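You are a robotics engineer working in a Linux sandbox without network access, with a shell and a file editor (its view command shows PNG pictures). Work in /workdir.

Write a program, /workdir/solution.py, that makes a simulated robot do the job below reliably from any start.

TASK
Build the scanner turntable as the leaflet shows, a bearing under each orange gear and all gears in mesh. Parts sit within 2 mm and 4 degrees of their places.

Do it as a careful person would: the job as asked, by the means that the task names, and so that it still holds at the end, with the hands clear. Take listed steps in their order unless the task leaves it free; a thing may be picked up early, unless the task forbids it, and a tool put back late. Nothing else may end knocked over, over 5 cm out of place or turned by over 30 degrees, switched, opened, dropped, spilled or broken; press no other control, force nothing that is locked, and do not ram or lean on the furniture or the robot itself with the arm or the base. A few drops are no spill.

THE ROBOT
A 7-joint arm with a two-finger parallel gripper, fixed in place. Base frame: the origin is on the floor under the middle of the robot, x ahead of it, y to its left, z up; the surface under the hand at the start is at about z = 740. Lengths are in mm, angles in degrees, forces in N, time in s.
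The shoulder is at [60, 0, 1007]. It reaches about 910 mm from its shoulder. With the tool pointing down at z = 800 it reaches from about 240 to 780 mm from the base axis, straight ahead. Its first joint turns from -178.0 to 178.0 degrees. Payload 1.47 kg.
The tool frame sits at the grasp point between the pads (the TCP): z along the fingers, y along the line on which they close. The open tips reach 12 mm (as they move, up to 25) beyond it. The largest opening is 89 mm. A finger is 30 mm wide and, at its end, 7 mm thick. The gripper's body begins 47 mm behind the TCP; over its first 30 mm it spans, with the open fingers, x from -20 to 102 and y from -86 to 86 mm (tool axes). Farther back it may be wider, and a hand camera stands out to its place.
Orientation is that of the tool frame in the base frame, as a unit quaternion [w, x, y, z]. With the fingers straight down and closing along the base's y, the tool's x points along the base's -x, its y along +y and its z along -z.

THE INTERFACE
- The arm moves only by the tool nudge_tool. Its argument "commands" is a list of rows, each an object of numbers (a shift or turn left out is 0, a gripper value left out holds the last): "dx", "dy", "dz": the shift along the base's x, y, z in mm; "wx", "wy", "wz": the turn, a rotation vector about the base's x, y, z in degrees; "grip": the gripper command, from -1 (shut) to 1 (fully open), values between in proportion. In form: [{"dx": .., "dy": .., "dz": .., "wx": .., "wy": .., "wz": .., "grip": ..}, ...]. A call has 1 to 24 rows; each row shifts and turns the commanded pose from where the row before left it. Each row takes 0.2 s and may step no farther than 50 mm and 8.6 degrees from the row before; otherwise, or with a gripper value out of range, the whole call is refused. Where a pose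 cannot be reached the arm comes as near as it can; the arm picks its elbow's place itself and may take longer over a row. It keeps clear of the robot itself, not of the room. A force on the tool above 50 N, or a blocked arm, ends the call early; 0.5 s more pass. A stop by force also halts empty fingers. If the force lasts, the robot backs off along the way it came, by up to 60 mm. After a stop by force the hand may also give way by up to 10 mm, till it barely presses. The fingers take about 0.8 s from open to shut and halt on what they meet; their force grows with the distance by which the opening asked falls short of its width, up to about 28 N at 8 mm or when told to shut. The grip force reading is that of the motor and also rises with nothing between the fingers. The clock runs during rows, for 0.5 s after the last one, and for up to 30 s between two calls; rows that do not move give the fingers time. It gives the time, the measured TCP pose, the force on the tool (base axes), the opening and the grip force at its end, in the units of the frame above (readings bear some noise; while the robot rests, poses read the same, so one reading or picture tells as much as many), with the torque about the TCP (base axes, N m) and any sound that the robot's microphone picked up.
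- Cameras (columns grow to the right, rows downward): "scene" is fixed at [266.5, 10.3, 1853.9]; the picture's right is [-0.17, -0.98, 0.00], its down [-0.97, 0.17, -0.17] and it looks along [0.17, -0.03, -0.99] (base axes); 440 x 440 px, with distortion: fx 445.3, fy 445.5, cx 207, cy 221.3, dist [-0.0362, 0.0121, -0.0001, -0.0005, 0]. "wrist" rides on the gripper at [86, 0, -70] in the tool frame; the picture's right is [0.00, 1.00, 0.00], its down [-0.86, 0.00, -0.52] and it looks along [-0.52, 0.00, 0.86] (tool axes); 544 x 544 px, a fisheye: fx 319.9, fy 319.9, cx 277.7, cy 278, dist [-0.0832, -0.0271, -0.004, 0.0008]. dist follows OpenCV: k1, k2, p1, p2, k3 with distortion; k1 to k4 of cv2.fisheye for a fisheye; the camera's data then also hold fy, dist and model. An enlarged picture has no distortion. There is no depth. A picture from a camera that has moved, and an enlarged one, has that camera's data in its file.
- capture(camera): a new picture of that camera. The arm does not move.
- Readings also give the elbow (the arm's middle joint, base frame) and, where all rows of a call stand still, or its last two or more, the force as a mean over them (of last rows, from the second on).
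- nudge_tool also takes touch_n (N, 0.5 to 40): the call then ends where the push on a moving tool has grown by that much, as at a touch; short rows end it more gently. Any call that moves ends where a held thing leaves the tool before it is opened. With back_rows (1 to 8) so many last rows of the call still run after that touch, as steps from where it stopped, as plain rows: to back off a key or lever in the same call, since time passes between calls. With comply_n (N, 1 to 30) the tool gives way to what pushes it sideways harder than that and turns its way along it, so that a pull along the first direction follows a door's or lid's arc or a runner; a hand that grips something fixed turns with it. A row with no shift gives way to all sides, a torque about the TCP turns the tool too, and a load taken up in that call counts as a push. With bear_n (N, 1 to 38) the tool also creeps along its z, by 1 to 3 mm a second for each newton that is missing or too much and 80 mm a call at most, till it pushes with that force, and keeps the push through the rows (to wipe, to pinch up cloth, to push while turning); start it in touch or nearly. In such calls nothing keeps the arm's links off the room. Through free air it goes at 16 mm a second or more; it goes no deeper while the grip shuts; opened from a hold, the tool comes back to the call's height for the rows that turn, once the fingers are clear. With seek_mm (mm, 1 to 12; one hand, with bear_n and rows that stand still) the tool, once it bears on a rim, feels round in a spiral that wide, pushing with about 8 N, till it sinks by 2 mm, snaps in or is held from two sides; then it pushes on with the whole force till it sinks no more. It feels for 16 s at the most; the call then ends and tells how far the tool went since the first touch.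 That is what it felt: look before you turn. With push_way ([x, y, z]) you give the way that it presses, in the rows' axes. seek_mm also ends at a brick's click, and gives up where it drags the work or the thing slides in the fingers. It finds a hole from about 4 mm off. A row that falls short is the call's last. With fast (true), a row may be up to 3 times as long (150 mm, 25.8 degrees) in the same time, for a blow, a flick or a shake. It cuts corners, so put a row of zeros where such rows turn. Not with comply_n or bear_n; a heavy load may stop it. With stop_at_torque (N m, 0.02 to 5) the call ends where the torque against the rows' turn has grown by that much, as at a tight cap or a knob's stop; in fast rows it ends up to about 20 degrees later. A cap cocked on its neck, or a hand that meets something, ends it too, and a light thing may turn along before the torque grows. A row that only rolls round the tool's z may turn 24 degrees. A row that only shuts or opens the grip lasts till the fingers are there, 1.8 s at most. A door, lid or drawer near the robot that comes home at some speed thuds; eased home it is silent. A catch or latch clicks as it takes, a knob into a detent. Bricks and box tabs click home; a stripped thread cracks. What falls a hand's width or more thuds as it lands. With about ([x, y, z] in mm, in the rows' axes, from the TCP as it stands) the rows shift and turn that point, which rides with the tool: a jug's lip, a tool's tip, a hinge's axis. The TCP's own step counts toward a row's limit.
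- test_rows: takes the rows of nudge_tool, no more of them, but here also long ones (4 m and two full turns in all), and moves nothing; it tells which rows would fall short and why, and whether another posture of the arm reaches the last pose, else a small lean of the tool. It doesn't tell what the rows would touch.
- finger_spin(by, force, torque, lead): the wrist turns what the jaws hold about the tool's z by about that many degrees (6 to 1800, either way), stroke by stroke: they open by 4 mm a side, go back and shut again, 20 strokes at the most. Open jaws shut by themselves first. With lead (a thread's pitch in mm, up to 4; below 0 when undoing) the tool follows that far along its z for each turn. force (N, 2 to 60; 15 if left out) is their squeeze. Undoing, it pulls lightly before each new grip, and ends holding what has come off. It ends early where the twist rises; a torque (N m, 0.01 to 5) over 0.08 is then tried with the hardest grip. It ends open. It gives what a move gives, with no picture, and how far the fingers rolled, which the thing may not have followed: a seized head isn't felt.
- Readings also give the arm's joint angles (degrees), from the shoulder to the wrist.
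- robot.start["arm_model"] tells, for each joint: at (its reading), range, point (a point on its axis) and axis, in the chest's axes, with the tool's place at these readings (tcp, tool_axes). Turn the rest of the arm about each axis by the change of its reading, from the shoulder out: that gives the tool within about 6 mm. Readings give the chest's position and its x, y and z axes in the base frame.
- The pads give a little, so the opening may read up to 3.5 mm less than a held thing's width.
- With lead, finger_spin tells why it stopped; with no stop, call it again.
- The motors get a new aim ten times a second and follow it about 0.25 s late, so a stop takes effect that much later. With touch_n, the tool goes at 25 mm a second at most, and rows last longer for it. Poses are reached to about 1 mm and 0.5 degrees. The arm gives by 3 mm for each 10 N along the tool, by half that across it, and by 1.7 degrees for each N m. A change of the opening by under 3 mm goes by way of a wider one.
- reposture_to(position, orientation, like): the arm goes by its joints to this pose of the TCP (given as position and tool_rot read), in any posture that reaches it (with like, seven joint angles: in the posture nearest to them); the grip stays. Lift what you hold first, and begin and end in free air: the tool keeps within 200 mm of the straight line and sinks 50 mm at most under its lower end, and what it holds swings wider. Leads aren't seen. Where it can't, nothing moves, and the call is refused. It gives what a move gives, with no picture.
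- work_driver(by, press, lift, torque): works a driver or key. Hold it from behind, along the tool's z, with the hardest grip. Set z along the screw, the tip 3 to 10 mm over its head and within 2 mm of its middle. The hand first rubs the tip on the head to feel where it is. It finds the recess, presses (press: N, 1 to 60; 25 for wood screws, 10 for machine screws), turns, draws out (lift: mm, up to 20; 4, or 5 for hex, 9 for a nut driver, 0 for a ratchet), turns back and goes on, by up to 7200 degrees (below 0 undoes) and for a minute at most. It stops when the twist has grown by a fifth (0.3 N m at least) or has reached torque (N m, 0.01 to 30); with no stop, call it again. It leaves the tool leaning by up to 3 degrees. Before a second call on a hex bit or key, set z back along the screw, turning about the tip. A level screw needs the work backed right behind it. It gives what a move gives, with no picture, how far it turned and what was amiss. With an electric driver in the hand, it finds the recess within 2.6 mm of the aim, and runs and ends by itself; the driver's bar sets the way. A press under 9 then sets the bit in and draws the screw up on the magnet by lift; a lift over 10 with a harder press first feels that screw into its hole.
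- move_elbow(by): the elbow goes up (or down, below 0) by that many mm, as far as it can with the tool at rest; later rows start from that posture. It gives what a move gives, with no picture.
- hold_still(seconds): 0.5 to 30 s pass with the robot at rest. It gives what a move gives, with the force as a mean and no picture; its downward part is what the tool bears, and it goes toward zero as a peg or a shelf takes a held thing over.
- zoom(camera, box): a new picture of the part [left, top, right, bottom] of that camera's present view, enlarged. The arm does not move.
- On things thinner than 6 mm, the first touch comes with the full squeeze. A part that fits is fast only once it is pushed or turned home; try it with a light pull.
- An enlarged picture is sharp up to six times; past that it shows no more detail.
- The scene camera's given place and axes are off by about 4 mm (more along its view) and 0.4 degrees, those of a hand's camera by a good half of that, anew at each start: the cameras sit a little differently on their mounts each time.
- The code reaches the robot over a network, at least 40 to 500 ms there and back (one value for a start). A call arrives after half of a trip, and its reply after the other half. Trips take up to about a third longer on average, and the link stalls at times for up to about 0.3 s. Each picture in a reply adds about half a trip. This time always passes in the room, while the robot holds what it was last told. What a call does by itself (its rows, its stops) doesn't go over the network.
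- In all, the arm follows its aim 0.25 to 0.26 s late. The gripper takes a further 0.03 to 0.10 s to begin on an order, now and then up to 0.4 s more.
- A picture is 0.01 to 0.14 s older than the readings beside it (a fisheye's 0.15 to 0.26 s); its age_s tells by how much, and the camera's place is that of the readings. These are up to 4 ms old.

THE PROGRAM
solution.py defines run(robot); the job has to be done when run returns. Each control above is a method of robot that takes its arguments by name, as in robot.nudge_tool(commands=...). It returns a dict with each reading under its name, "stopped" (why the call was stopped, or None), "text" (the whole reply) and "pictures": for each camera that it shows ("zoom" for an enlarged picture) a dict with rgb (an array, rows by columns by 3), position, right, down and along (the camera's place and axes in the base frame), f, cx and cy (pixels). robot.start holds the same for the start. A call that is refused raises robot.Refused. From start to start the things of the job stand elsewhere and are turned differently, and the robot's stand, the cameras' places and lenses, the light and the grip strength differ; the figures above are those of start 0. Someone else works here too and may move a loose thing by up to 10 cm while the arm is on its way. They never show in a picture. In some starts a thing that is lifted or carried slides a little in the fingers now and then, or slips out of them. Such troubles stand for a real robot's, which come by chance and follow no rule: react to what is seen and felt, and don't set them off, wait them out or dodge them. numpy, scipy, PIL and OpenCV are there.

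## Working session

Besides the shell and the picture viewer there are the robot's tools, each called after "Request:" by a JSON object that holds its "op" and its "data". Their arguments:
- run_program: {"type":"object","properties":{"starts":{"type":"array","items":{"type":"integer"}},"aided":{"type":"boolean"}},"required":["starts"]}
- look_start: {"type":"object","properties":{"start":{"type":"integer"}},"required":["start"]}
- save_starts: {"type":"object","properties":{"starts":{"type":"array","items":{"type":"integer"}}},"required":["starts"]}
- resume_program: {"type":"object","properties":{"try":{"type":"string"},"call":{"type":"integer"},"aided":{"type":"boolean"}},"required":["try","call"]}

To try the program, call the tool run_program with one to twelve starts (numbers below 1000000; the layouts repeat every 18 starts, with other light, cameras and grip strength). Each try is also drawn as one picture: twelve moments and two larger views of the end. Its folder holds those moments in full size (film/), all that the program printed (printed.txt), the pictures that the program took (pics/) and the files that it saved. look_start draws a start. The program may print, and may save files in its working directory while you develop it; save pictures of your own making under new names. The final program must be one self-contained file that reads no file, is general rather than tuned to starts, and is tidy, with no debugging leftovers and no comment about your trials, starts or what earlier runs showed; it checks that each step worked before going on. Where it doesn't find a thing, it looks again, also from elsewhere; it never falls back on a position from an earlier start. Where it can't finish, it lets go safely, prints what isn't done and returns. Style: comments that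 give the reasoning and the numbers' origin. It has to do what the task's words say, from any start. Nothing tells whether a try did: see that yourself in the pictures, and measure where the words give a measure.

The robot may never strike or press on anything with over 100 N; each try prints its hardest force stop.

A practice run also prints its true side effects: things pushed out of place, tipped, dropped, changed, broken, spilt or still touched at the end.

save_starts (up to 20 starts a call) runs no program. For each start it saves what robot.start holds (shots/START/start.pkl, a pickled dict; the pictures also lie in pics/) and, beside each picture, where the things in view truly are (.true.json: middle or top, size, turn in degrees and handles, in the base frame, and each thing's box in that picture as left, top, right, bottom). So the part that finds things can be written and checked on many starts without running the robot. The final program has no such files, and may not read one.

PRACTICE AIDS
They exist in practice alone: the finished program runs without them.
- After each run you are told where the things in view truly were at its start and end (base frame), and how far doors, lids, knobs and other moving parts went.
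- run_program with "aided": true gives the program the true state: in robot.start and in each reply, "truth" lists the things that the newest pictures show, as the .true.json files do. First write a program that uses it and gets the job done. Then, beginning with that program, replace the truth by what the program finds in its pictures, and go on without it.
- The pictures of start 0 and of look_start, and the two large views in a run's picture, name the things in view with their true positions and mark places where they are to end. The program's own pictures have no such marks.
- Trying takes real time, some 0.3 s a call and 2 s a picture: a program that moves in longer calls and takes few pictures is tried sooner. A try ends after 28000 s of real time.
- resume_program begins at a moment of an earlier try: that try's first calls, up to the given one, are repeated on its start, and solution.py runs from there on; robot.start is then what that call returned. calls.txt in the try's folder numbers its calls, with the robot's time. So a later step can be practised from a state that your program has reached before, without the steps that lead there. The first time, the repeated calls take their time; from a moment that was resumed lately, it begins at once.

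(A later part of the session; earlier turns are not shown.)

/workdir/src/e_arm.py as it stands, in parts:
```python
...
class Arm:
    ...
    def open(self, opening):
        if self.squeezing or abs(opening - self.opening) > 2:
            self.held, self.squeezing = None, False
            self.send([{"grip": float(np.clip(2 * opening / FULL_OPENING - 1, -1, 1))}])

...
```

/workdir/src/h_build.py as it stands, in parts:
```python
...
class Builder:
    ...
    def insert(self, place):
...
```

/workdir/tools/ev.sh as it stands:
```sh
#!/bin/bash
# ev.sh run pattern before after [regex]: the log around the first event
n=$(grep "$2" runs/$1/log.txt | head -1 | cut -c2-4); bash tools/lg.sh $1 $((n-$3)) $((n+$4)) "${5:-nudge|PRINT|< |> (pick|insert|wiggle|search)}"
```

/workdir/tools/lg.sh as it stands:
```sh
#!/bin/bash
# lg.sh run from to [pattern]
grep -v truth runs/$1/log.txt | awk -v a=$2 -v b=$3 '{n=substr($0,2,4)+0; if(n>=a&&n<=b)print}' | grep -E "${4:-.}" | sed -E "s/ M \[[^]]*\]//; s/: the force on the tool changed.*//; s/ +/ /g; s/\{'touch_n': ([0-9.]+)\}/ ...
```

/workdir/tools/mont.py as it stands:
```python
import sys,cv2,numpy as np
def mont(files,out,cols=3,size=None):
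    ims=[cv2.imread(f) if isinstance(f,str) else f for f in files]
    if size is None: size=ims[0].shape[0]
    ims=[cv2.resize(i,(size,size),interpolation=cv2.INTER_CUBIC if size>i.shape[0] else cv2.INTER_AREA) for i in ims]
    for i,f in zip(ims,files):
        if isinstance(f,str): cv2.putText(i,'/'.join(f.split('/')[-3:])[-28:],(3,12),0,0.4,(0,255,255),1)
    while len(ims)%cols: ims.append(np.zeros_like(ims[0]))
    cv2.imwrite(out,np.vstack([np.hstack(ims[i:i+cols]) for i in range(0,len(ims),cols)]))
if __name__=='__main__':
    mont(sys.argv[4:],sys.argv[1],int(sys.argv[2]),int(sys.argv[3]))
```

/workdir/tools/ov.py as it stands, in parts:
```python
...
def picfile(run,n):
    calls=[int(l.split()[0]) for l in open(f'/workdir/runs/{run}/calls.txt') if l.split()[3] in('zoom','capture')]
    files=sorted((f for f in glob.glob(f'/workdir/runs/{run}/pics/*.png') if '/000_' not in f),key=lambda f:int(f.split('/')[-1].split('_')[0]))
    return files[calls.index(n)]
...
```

```bash
cd /workdir && bash tools/lg.sh 021_start11 174 192 "nudge|PRINT|< |> (pick|insert|wiggle|search)" | cut -c1-150; grep -E "^\[(17[6-9]|18[0-9]).*truth (ball|sun|turntable base)" runs/021_start11/log.txt | cut -c1-90 | uniq -f2 | head -24;  bash tools/lg.sh 021_start11 20 125 "PRINT|INJ|< exam|bearing F" | cut -c1-120
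```

```text
[174 270] nudge 3 [332.7, 266.7, 848.4] F [-0.6, 0.4, 0.2] w 33.7 j7 -65.0 
[175 274] nudge 15 [607.4, -9.5, 844.4] F [0.3, -0.4, -0.9] w 33.7 j7 -89.4 
[176 274] < measure (609.81,-8.80,740.00) y116.1 t0.0
[177 274] < line_up (608.94,-7.09,808.00) y95.9 t0.2
[178 276] nudge 3 [608.6, -5.7, 839.8] F [0.2, -0.4, 0.4] w 33.7 j7 -88.8 
[179 277] nudge 4 t4 [608.5, -5.1, 824.0] F [-0.3, -0.6, 0.0] w 33.7 j7 -88.3 
[180 280] nudge 15 t6 [609.2, -6.2, 819.6] F [-0.4, -1.6, 1.1] w 33.7 j7 -88.4 stopped in row 8
[181 281] nudge 3 [609.6, -5.9, 820.1] F [-0.7, -2.0, 2.3] w 33.7 j7 -88.3 
[181 281] > wiggle 
[182 284] nudge 11 t25 [609.3, -6.3, 819.4] F [-5.1, -3.7, 7.8] w 33.7 j7 -88.1 
[183 286] nudge 9 t6 [608.9, -5.8, 819.7] F [-0.6, -2.0, 1.3] w 33.7 j7 -88.0 stopped in row 4
[184 287] nudge 3 [609.0, -5.9, 819.8] F [-1.5, -2.6, 1.6] w 33.7 j7 -88.3 
[184 287] > wiggle 
[185 290] nudge 11 t25 [608.9, -6.5, 816.9] F [-0.2, -3.4, 0.0] w 33.7 j7 -88.2 
[186 292] nudge 7 t6 [609.0, -6.6, 810.6] F [0.5, -1.9, 0.2] w 33.7 j7 -88.1 
[186 292] > wiggle 
[187 295] nudge 11 t25 [609.1, -6.3, 808.2] F [-2.9, -3.9, 3.1] w 33.7 j7 -88.1 
[188 296] nudge 1 t6 [609.1, -6.3, 808.1] F [-1.1, -2.7, 3.9] w 33.7 j7 -88.1 
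[189 297] nudge 1 [607.3, -6.7, 807.5] F [-4.2, -1.2, 1.9] w 38.7 j7 -88.1 
[190 299] nudge 6 [609.4, -6.2, 864.2] F [0.4, 0.6, -7.1] w 39.2 j7 -90.0 
[191 301] nudge 5 [617.0, -67.6, 883.2] F [-0.4, 0.7, -6.5] w 39.2 j7 -96.7 
[192 301] < measure None
[192 301] > search wrist 
[176   274]       truth turntable base [609.0, -9.0, 770.0] -94.0 0
[176   274]       truth ball bearing [590.0, -37.0, 779.0] 40.0 0
[176   274]       truth ball bearing [594.0, 21.0, 779.0] 159.0 0
[176   274]       truth ball bearing [643.0, -11.0, 779.0] -106.0 180
[176   274]       truth sun gear [607.0, -11.0, 819.0] -129.0 180
[177   274]       truth turntable base [609.0, -9.0, 770.0] -94.0 0
[177   274]       truth ball bearing [590.0, -37.0, 779.0] 40.0 0
[177   274]       truth ball bearing [594.0, 21.0, 779.0] 159.0 0
[177   274]       truth ball bearing [643.0, -11.0, 779.0] -106.0 180
[177   274]       truth sun gear [607.0, -11.0, 819.0] -129.0 180
[ 30 41] < examine (610.09,-9.12,740.00) y115.5 t0.0
[ 36 52] fit 36 bearing F (492.77,-177.26,739.82) y0.0 t0.0 1.00 #40
[ 36 52] < examine (492.89,-177.25,740.00) y0.1 t0.0
[ 40 58] fit 40 bearing F (493.08,-177.36,740.13) y0.2 t0.1 1.00 #42
[ 40 58] < examine (493.01,-177.44,740.00) y0.1 t0.0
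[ 47 69] INJECT bearing 0
[ 47 69] PRINT Looking where it fell: test.
[ 50 72] fit 50 bearing F (595.32,21.60,775.26) y115.6 t0.8 1.00 #48
[ 50 72] PRINT The bearing is in its place.
[ 54 78] fit 54 bearing F (749.71,-5.69,740.00) y-0.1 t0.0 0.00 #50
[ 54 78] < examine None
[ 54 78] PRINT Trying again: the bearing is not where it was.
[ 57 81] fit 57 bearing F (739.44,-128.85,739.96) y-0.2 t0.1 1.00 #51
[ 57 81] < examine (739.42,-128.83,740.00) y-0.2 t0.0
[ 63 98] fit 63 bearing F (739.84,-129.07,740.03) y-0.3 t0.0 1.00 #53
[ 63 98] < examine (739.87,-129.07,740.00) y-0.3 t0.0
[ 70 110] fit 70 bearing F (591.55,-37.23,811.71) y135.4 t0.1 1.00 #59
[ 77 123] fit 77 bearing F (590.59,-36.81,775.52) y115.5 t0.2 1.00 #64
[ 77 123] PRINT The bearing is in its place.
[ 81 128] fit 81 bearing F (438.61,-147.37,740.28) y0.0 t0.0 1.00 #66
[ 81 128] < examine (438.50,-147.24,740.00) y-0.1 t0.0
[ 83 130] fit 83 bearing F (438.81,-147.24,739.81) y0.0 t0.0 1.00 #68
[ 83 130] < examine (438.90,-147.35,740.00) y-0.0 t0.0
[ 90 142] INJECT bearing 0
[ 90 142] PRINT Looking where it fell: test.
[ 93 145] fit 93 bearing F (637.93,-10.20,775.50) y115.5 t0.0 0.00 #74
[ 93 145] fit 93 bearing F (639.37,-11.53,781.50) y115.5 t0.0 0.00 #75
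[ 93 145] fit 93 bearing F (644.65,-6.60,787.50) y115.5 t0.0 0.00 #76
[ 93 145] fit 93 bearing F (645.43,-8.24,793.50) y115.5 t0.0 0.00 #77
[ 93 145] fit 93 bearing F (641.58,-7.50,799.49) y115.8 t0.1 0.00 #78
[ 95 149] fit 95 bearing F (645.01,-9.55,775.50) y115.5 t0.0 0.00 #83
[ 95 149] fit 95 bearing F (642.54,-17.56,781.46) y115.5 t0.4 0.09 #84
[ 95 149] fit 95 bearing F (641.59,-16.59,786.93) y116.3 t0.5 0.10 #85
[ 95 149] fit 95 bearing F (640.95,-15.37,792.59) y116.1 t0.8 0.10 #86
[ 95 149] fit 95 bearing F (640.30,-14.19,798.16) y116.0 t1.1 0.09 #87
[ 95 149] PRINT Trying again: the bearing is not in its seat.
[ 97 149] fit 97 bearing F (650.06,-33.19,773.75) y-0.1 t0.1 1.00 #88
[ 97 149] < examine (650.03,-33.14,774.00) y-0.1 t0.0
[100 154] fit 100 bearing F (649.92,-33.06,773.88) y-0.1 t0.1 1.00 #90
[100 154] < examine (649.93,-32.99,774.00) y-0.1 t0.0
[107 162] fit 107 bearing F (645.86,-12.21,815.28) y0.8 t0.2 1.00 #96
[110 166] fit 110 bearing F (643.96,-10.63,814.17) y-48.9 t0.3 1.00 #102
[117 180] fit 117 bearing F (643.77,-11.22,775.24) y115.9 t0.2 1.00 #108
[117 180] PRINT The bearing is in its place.
[121 186] < examine (568.57,202.44,740.00) y-7.4 t0.0
[123 187] < examine (568.52,202.85,740.00) y-7.3 t0.0
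```

```bash
cd /workdir && bash tools/ev.sh 021_start13 "hand met" 6 16 "nudge.*touch|PRINT|< " | cut -c1-150; bash tools/ev.sh 021_start12 "cannot get" 5 0 "F \(|PRINT|< " | cut -c1-150;  grep "truth planet" runs/021_start12/log.txt | tail -3; bash tools/ev.sh 021_start14 "INJECT planet" 0 75 "PRINT|< [ep]|> [pw]|truth planet" | cut -c1-120
```

```text
[105 156] < examine (636.61,27.95,774.00) y0.0 t0.0
[105 156] < plan_grasp (639.48,29.62,801.73) y30.0 t6.0 w22 o38.0
[108 161] < examine (636.81,27.97,774.00) y0.2 t0.0
[108 161] < plan_grasp (639.68,29.64,801.73) y30.2 t6.0 w22 o38.0
[110 165] nudge 11 t4 [638.4, 28.6, 814.6] F [-1.1, 0.7, 0.2] w 38.5 j7 -30.9 stopped in row 9
[110 165] PRINT Trying again: the hand met something beside the bearing.
[111 166] < plan_grasp (639.68,29.64,801.73) y-149.8 t6.0 w22 o38.0
[114 174] < examine (637.06,28.21,774.00) y0.1 t0.0
[114 174] < plan_grasp (637.06,28.21,800.30) y-149.9 t0.0 w22 o38.0
[116 178] nudge 12 t4 [638.6, 27.6, 813.5] F [-0.1, -0.3, -0.1] w 38.5 j7 139.4 stopped in row 9
[116 178] PRINT Trying again: the hand met something beside the bearing.
[117 179] < plan_grasp (637.06,28.21,800.30) y-149.9 t0.0 w22 o38.0
[119 181] < examine (636.99,28.07,774.00) y-0.3 t0.0
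[119 181] < plan_grasp (636.99,28.07,800.30) y-150.3 t0.0 w22 o38.0
[121 185] nudge 11 t4 [637.3, 27.3, 813.5] F [0.1, 0.0, 0.9] w 38.5 j7 139.9 stopped in row 9
[121 185] PRINT Trying again: the hand met something beside the bearing.
[122 186] < plan_grasp (636.99,28.07,800.30) y29.7 t0.0 w22 o38.0
[125 193] < examine (636.99,28.07,774.00) y-0.3 t0.0
[125 193] < plan_grasp (636.99,28.07,800.30) y29.7 t0.0 w22 o38.0
[325 526] fit 325 planet gear F (708.42,-244.74,742.94) y13.1 t5.6 0.27 #349
[325 526] < examine None
[326 526] fit 326 planet gear F (713.32,-111.45,751.14) y-9.7 t2.1 0.20 #350
[326 526] < examine None
[329 536] fit 329 planet gear F (1070.46,-12.58,739.89) y-3.1 t2.5 0.09 #351
[329 536] < examine None
[330 536] fit 330 planet gear F (656.34,187.23,774.55) y-10.7 t2.4 0.77 #352
[330 536] < examine (656.93,187.51,774.00) y-10.6 t0.0
[330 536] PRINT Trying again: the hand cannot get at the planet gear.
[330 536] PRINT Trying again: the hand cannot get at the planet gear.
[330 536] PRINT Trying again: the hand cannot get at the planet gear.
[330 536] PRINT Trying again: the hand cannot get at the planet gear.
[330 536] PRINT Stopped: the hand cannot get at the planet gear.
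[330 536] PRINT Not done: planet gear, ring gear, keeper, platter.
[330   536]       truth planet gear [641.0, 130.0, 783.0] -131.0 0
[330   536]       truth planet gear [637.0, 189.0, 783.0] 158.0 0
[330   536]       truth planet gear [690.0, 155.0, 794.0] 171.0 49
[176 272] PRINT Looking where it fell: test.
[181 279] PRINT Trying again: the planet gear is not in its seat.
[183 279] < examine (427.60,137.88,740.00) y-11.2 t0.0
[183 279] > pick planet gear
[183 279] > plan_grasp planet gear
[183 279] < plan_grasp (436.40,144.40,767.26) y43.1 t0.0 w41.6 o57.6
[187 285] < examine None
[187 285] PRINT Trying again: the planet gear is not where it was.
[190 288] < examine None
[191 288] < examine (475.80,-240.81,740.00) y-3.8 t0.0
[191 288] > pick planet gear
[191 288] > plan_grasp planet gear
[191 288] < plan_grasp (427.60,137.88,767.26) y-5.2 t0.0 w41.6 o57.6
[194 293] < examine (427.80,138.50,740.00) y-11.2 t0.0
[194 293] > plan_grasp planet gear
[194 293] < plan_grasp (427.80,138.50,767.26) y-5.2 t0.0 w41.6 o57.6
[205 314] > wiggle 
[211 324] PRINT The planet gear is in its place.
[211 324] > pick planet gear
[211 324] > plan_grasp planet gear
[211 324] < plan_grasp (485.26,-235.95,767.26) y50.0 t0.0 w41.6 o57.6
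[215 330] < examine None
[215 330] PRINT Trying again: the planet gear is not where it was.
[218 332] < examine (393.47,-229.31,740.00) y-4.0 t0.0
[218 332] > pick planet gear
[218 332] > plan_grasp planet gear
[218 332] < plan_grasp (475.80,-240.81,767.26) y98.2 t0.0 w41.6 o57.6
[221 337] < examine None
[221 337] PRINT Trying again: the planet gear is not where it was.
[224 340] < examine None
[225 340] < examine None
[226 340] < examine None
[227 340] < examine None
[228 340] < examine None
[231 348] < examine None
[232 348] < examine (548.85,58.67,774.00) y-4.9 t0.0
[232 348] > pick planet gear
[232 348] > plan_grasp planet gear
[232 348] < plan_grasp (548.85,58.67,801.26) y-106.9 t0.0 w41.6 o57.6
[235 357] < examine (539.14,52.35,775.63) y-5.2 t1.3
[235 357] > plan_grasp planet gear
[235 357] < plan_grasp (538.52,52.25,802.89) y-107.2 t1.3 w41.6 o57.6
[237 358] < examine (539.08,52.40,775.63) y-5.2 t1.3
[237 358] > plan_grasp planet gear
[237 358] < plan_grasp (538.45,52.29,802.88) y-107.2 t1.3 w41.6 o57.6
[243 369] PRINT Looking where it fell: test.
[246 372] PRINT The planet gear is in its place.
[246 372] > pick planet gear
[246 372] > plan_grasp planet gear
[246 372] < plan_grasp (393.47,-229.31,767.26) y86.0 t0.0 w41.6 o57.6
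[251 382] < examine (392.86,-229.40,740.00) y-3.8 t0.0
[251 382] > plan_grasp planet gear
[251 382] < plan_grasp (392.86,-229.40,767.26) y86.2 t0.0 w41.6 o57.6
```

```bash
cd /workdir && python - <<'E'
import sys; sys.path.insert(0,'tools')
from ov import *
ims=[np.uint8(255*(cv2.imread(picfile(r,c))/255.)**0.7) for r,c in (('021_start11',123),('021_start11',170),('021_start11',177),('021_start11',192))]
calls=[int(l.split()[0]) for l in open('runs/021_start12/calls.txt') if l.split()[3] in('zoom','capture')]
ims+=[np.uint8(255*(cv2.imread(picfile('021_start12',c))/255.)**0.7) for c in calls[-11:-9]]
mont(ims,'view/m.png',3,480)
E
```

```text
(no output)
```

View /workdir/view/m.png

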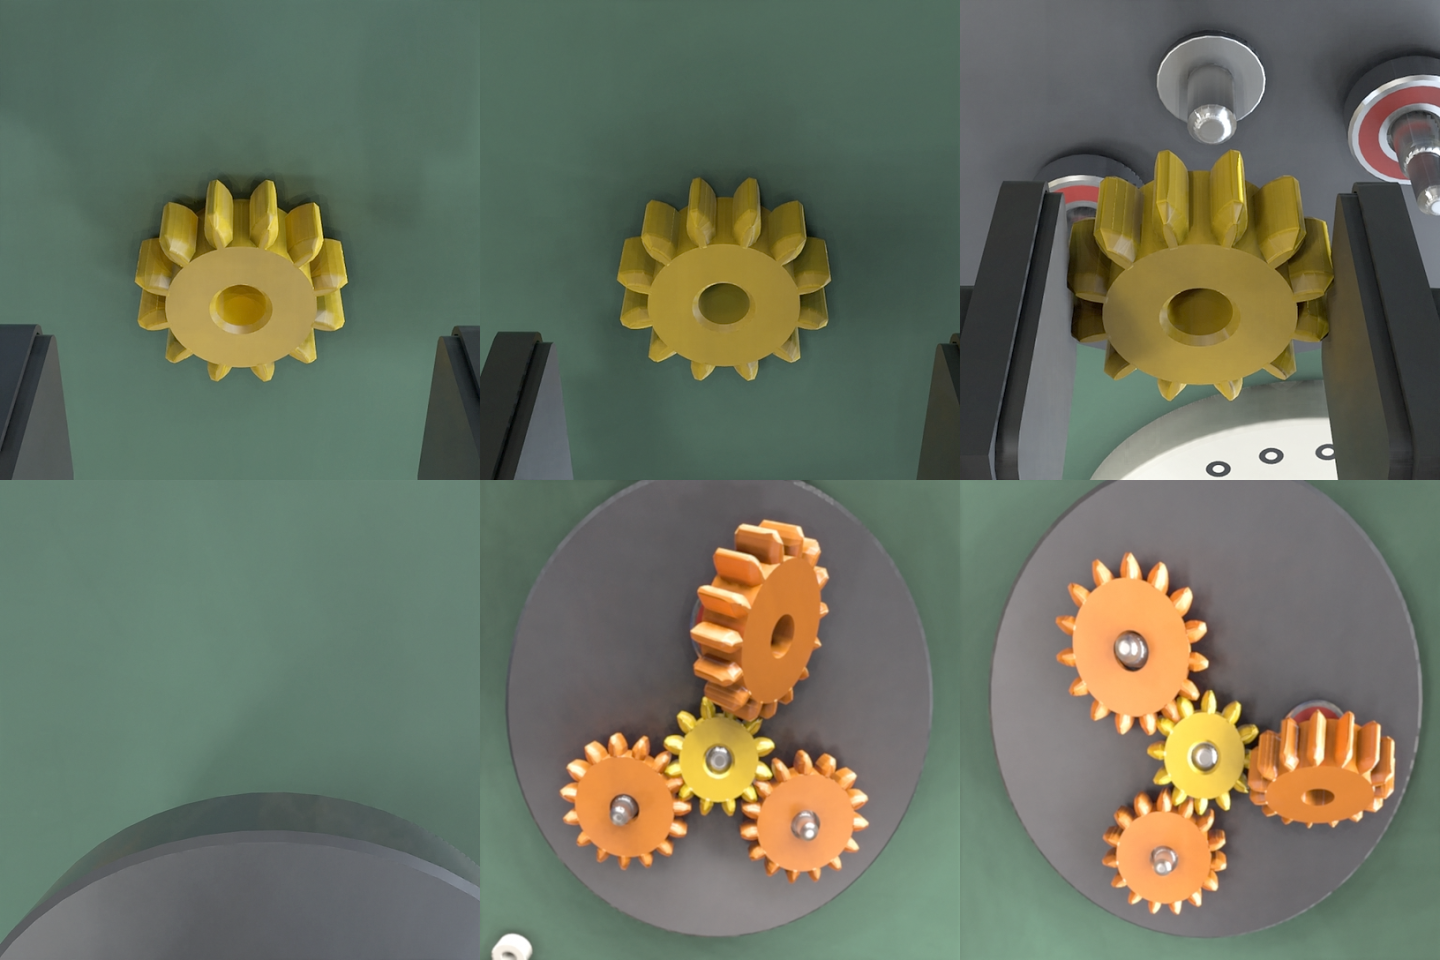

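```bash
cd /workdir && ls && wc -l src/*.py && cat src/a_head.py src/b_geom.py src/c_kit.py
```

```text
__pycache__
pics
runs
shots
solution.py
src
src_v1
start0
tools
view
   25 src/a_head.py
   59 src/b_geom.py
  187 src/c_kit.py
  236 src/d_vision.py
  183 src/e_arm.py
  133 src/f_eyes.py
  309 src/g_bench.py
  349 src/h_build.py
 1481 total
"""Builds the scanner turntable in the leaflet's order: three bearings, sun, three
planets, ring, keeper, platter.

Every part has a small solid model whose outline is fitted to the wrist camera's
pictures. The held part and its seat are measured from the same pose of the arm just
before they are joined, so the camera's mounting error and a slide in the fingers both
drop out. Parts are lowered by touch and looked at again after the hand has let go.
Lengths are in mm, angles in degrees, forces in N; a pose is a 4 x 4 matrix.
"""
from dataclasses import dataclass
from typing import Callable

import cv2
import numpy as np
from scipy.optimize import least_squares
from scipy.spatial.transform import Rotation


class Setback(Exception):
    """A step did not work out; it may be worth another attempt."""


class Slipped(Setback):
    """The fingers no longer hold the part."""


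# ------------------------------------------------------------------------- geometry

def pose(xyz=(0, 0, 0), yaw=0.0, rotvec=None):
    """A pose from a place and either a turn about z or a rotation vector."""
    T = np.eye(4)
    turn = (0, 0, yaw) if rotvec is None else rotvec
    T[:3, :3] = Rotation.from_rotvec(turn, degrees=True).as_matrix()
    T[:3, 3] = xyz
    return T


def inv(T):
    return np.linalg.inv(T)


def apply(T, points):
    return np.asarray(points, float) @ T[:3, :3].T + T[:3, 3]


def shifted(T, by):
    """The pose moved along the base frame's axes."""
    return pose(by) @ T


def at_height(T, z):
    return shifted(T, (0, 0, z - T[2, 3]))


def rotvec_of(T):
    return Rotation.from_matrix(T[:3, :3]).as_rotvec(degrees=True)


def bearing_of(v):
    return float(np.degrees(np.arctan2(v[1], v[0])))


def yaw_of(T):
    return bearing_of(T[:2, 0])


def tilt_of(T):
    """How far the pose's z axis is from the vertical, up or down."""
    return float(np.degrees(np.arccos(min(1.0, abs(T[2, 2])))))


def wrap(angle, period=360.0):
    return (angle + period / 2) % period - period / 2


def polar(radius, angle, z=0.0):
    a = np.radians(angle)
    return np.array([radius * np.cos(a), radius * np.sin(a), z])


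def apart(A, B):
    """The level distance between two poses."""
    return float(np.linalg.norm(A[:2, 3] - B[:2, 3]))


# -------------------------------------------------------------------------- the kit
# Sizes are measured from close-ups. A part's frame is in the middle of its underside.

TABLE = 740.0               # the work surface, from the robot's description
BASE_RADIUS = 70.0
DECK = 34.0                 # over the table: the base's top face, on which the ring rests,
WASHER = 35.5               # the washers that carry the bearings,
GEAR_LEVEL = 36.0           # the underside of sun and planets,
SHOULDER = 50.0             # the step in each pin that carries the keeper,
PIN_TOP = 60.0              # and the pins' tips
MODULE = 2.5                # a gear's pitch diameter for each of its teeth
SUN_TEETH, PLANET_TEETH, RING_TEETH = 12, 15, 42
PIN_CIRCLE = MODULE * (SUN_TEETH + PLANET_TEETH) / 2
PINS = [polar(PIN_CIRCLE, 120 * k) for k in range(3)]
MIDDLE = np.zeros(3)


# A tone turns colour logarithms into one number that is higher on a part than around it.
# Most are clipped so that shading within the part makes no edge.

def red(c):
    return np.clip(c[..., 0] - c[..., 1], 0.0, 1.0)


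def warm(c):
    burnt = 2.7 * (c[..., 0] - np.log(190))     # in a glare the gears burn out to white
    return np.clip(np.maximum(c[..., 0] - c[..., 2], burnt), 0.0, 0.9)


def blue(c):
    burnt = 2.7 * (c[..., 2] - np.log(215))     # and so does the ring
    return np.clip(c[..., 2] - c[..., 1] + np.maximum(burnt, 0), 0.0, 0.5)


def white(c):
    return c.min(axis=-1)


def black(c):
    return -c[..., 1]


def not_green(c):
    return np.minimum((c[..., 0] + c[..., 2]) / 2 - c[..., 1], 0.1)


MISTAKABLE = {red: (red, warm), warm: (warm,), blue: (), white: (white,), not_green: (white, blue)}


def lathe(profile, sides=32, at=MIDDLE):
    """The corners of a convex solid of revolution; profile lists (radius, height)."""
    return np.array([polar(r, 360 * k / sides, z) for r, z in profile for k in range(sides)]) + at


def around(solid, count):
    return [apply(pose(yaw=360 * k / count), solid) for k in range(count)]


def hoop(profile, sides):
    """A hollow solid of revolution, as convex segments."""
    return around([polar(r, a, z) for r, z in profile for a in (0, 360 / sides)], sides)


def block(xs, ys, zs):
    return np.array([(x, y, z) for x in xs for y in ys for z in zs], float)


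def teeth(count, flank, ridge_end, height):
    """Teeth with flanks of (radius, half width); their last 2 mm taper to a ridge."""
    ridge = [block([r], (-0.35, 0.35), (0, height)) for r in (flank[0][0], ridge_end)]
    return around(np.vstack([block([r], (-w, w), (2, height - 2)) for r, w in flank] + ridge), count)


@dataclass(eq=False)
class Shape:
    """What is looked for in a picture: a union of convex solids of one tone."""
    solids: list
    tone: Callable
    face: float             # the height at which most of its outline lies
    period: float = 0.0     # it looks the same after this turn; 0 if it is round
    screens: tuple = ()     # solids that may stand in front of it

    @property
    def extent(self):
        return max(np.hypot(s[:, 0], s[:, 1]).max() for s in self.solids)

    def turns(self, spacing):
        """The turns worth trying, so that its rim moves by spacing from one to the next."""
        count = max(1, int(np.ceil(np.radians(self.period) * self.extent / spacing)))
        return [pose(yaw=wrap(self.period * k / count, self.period or 360)) for k in range(count)]


@dataclass(eq=False)
class Kind:
    """A sort of part: how it looks, how it is gripped and where it goes."""
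    name: str
    radius: float
    height: float
    shape: Shape                # for measuring it
    rough: Shape = None         # for spotting it from afar, if shape is too fine for that
    hollow: bool = False        # whether one can see through it
    rolls: bool = False         # whether a fall may leave it on its rim or on its back
    drums: tuple = ()           # the room it takes: (inner radius, outer radius, height)
    places: tuple = (MIDDLE,)   # its seats on the base
    seat: float = 0.0           # the height of its underside there, over the table
    entry: float = 0.0          # the height at which it first meets what guides it
    grip_width: float = 0.0
    grip_height: float = 0.0    # of the fingertips over its underside
    grip_offset: float = 0.0    # of the grip's middle from its own,
    grip_lines: tuple = tuple(range(0, 360, 10))    # in one of these directions,
    grip_turns: tuple = (90, -90)                   # with the camera turned this far from it
    release: float = 8.0        # how much wider the fingers open in its seat

    def __post_init__(self):
        self.rough = self.rough or self.shape
        self.drums = self.drums or ((-np.inf, self.radius, self.height),)
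        self.middle = np.array([0, 0, self.height / 2])
        self.overturned = pose(2 * self.middle, rotvec=(180, 0, 0))
        self.body = (self.shape.solids if self.hollow
                     else [lathe([(self.radius, 0), (self.radius, self.height)])])


def spur_gear(count):
    """Sun and planets have the same tooth, given here from the pitch circle."""
    pitch = MODULE * count / 2
    flank = [(pitch + r, w) for r, w in ((-3.25, 2.25), (-0.85, 2.1), (0.7, 1.6), (2.25, 0.62))]
    return Shape([lathe([(pitch - 2.95, 0), (pitch - 2.95, 14)], 48)]
                 + teeth(count, flank, pitch + 0.55, 14), warm, 10, 360 / count)


POSTS = ([lathe([(4, WASHER), (4, SHOULDER), (3, PIN_TOP - 1)], 12, p) for p in PINS]
         + [lathe([(4, WASHER), (4, 48)], 12)])
BASE = Kind("base", BASE_RADIUS, DECK,
            Shape([lathe([(BASE_RADIUS, DECK - 2)], 64)], not_green, DECK - 2))
WASHERS = [Kind("washer", r, 0, Shape([lathe([(r, 0)], 24)], white, 0), places=places, seat=seat)
           for r, places, seat in ((6, PINS, WASHER), (9, [MIDDLE], GEAR_LEVEL))]
# Steel mirrors the mat, so a bearing is measured by its red seal.
BEARING = Kind("bearing", 11, 7, Shape(hoop([(6.15, 7), (9.35, 7)], 36), red, 7), rolls=True,
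               places=PINS, seat=WASHER, entry=PIN_TOP, grip_width=22, grip_height=1)
# The sun is gripped across two gaps, and high, so that the fingers stay over the bearings.
SUN = Kind("sun gear", 17.3, 14, spur_gear(SUN_TEETH), rolls=True, seat=GEAR_LEVEL, entry=49,
           grip_width=33.5, grip_height=8, grip_lines=range(15, 360, 30), release=6)
# With an odd count of teeth, one pad bears on a tooth and the other across a gap.
PLANET = Kind("planet gear", 21, 14, spur_gear(PLANET_TEETH), rolls=True,
              places=PINS, seat=GEAR_LEVEL, entry=52,
              grip_width=41.6, grip_height=3.5, grip_lines=range(0, 360, 12), release=6)
# The ring is wider than the gripper opens: its wall is pinched, above the teeth.
RING = Kind("ring gear", 61, 30,
            Shape(hoop([(55.1, 0), (61, 0), (61, 28.6), (59.6, 30), (55.1, 30)], 2 * RING_TEETH)
                  + teeth(RING_TEETH, [(55.4, 3.5), (52.6, 2.3), (50.2, 0.9)], 51.8, 16.5),
                  blue, 15, 360 / RING_TEETH),
            hollow=True, drums=((55.1, 61, 30), (50.2, 61, 16.5)), seat=DECK, entry=50,
            grip_width=7.3, grip_height=18.5, grip_offset=57.3)
# The keeper is pinched across one boss: a finger beyond a boss would rub on the ring.
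KEEPER = Kind("keeper", 42, 9,
              Shape([lathe([(12, 0), (12, 8.5)])] + [lathe([(8, 0), (8, 9)], 24, p) for p in PINS]
                    + around(block((0, 30), (-6, 6), (0, 8.5)), 3), white, 7, 120),
              hollow=True, seat=SHOULDER, entry=PIN_TOP, grip_width=16, grip_height=1.5,
              grip_offset=PIN_CIRCLE - 3, grip_lines=(0, 120, 240), grip_turns=(180,), release=6)
# The platter is measured by its 44 printed rings. Its skirt goes 8 mm down over the ring.
PLATTER = Kind("platter", 67, 12,
               Shape([lathe([(3.15, 12)], 16, polar(r, 360 * k / n))
                      for r, n in ((23.4, 8), (39, 12), (54.6, 24)) for k in range(n)],
                     black, 12, 90, [lathe([(12, 12), (12, 36)], 16)]),
               rough=Shape(hoop([(12, 12), (67, 12)], 48), white, 12),
               drums=((-np.inf, 67, 12), (-np.inf, 12, 36)),
               seat=DECK + 30 - 8, entry=DECK + 30, grip_width=24, grip_height=16)
KINDS = (PLATTER, BASE, RING, KEEPER, BEARING, SUN, PLANET)     # the easiest to spot first
LEAFLET_ORDER = (BEARING, SUN, PLANET, RING, KEEPER, PLATTER)


@dataclass(eq=False)
class Part:
    kind: Kind
    pose: np.ndarray        # in the frame of what carries it: robot, tool or turntable

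    def solids(self, frame=np.eye(4)):
        return [apply(frame @ self.pose, s) for s in self.kind.body]

    def drums(self, frame=np.eye(4)):
        """The room it takes, as upright (x, y, inner radius, outer radius, top)."""
        T = frame @ self.pose
        x, y, _ = apply(T, self.kind.middle)
        return [(x, y, inner, outer, T[2, 3] + max(top * T[2, 2], 0) + outer * np.hypot(*T[:2, 2]))
                for inner, outer, top in self.kind.drums]
```

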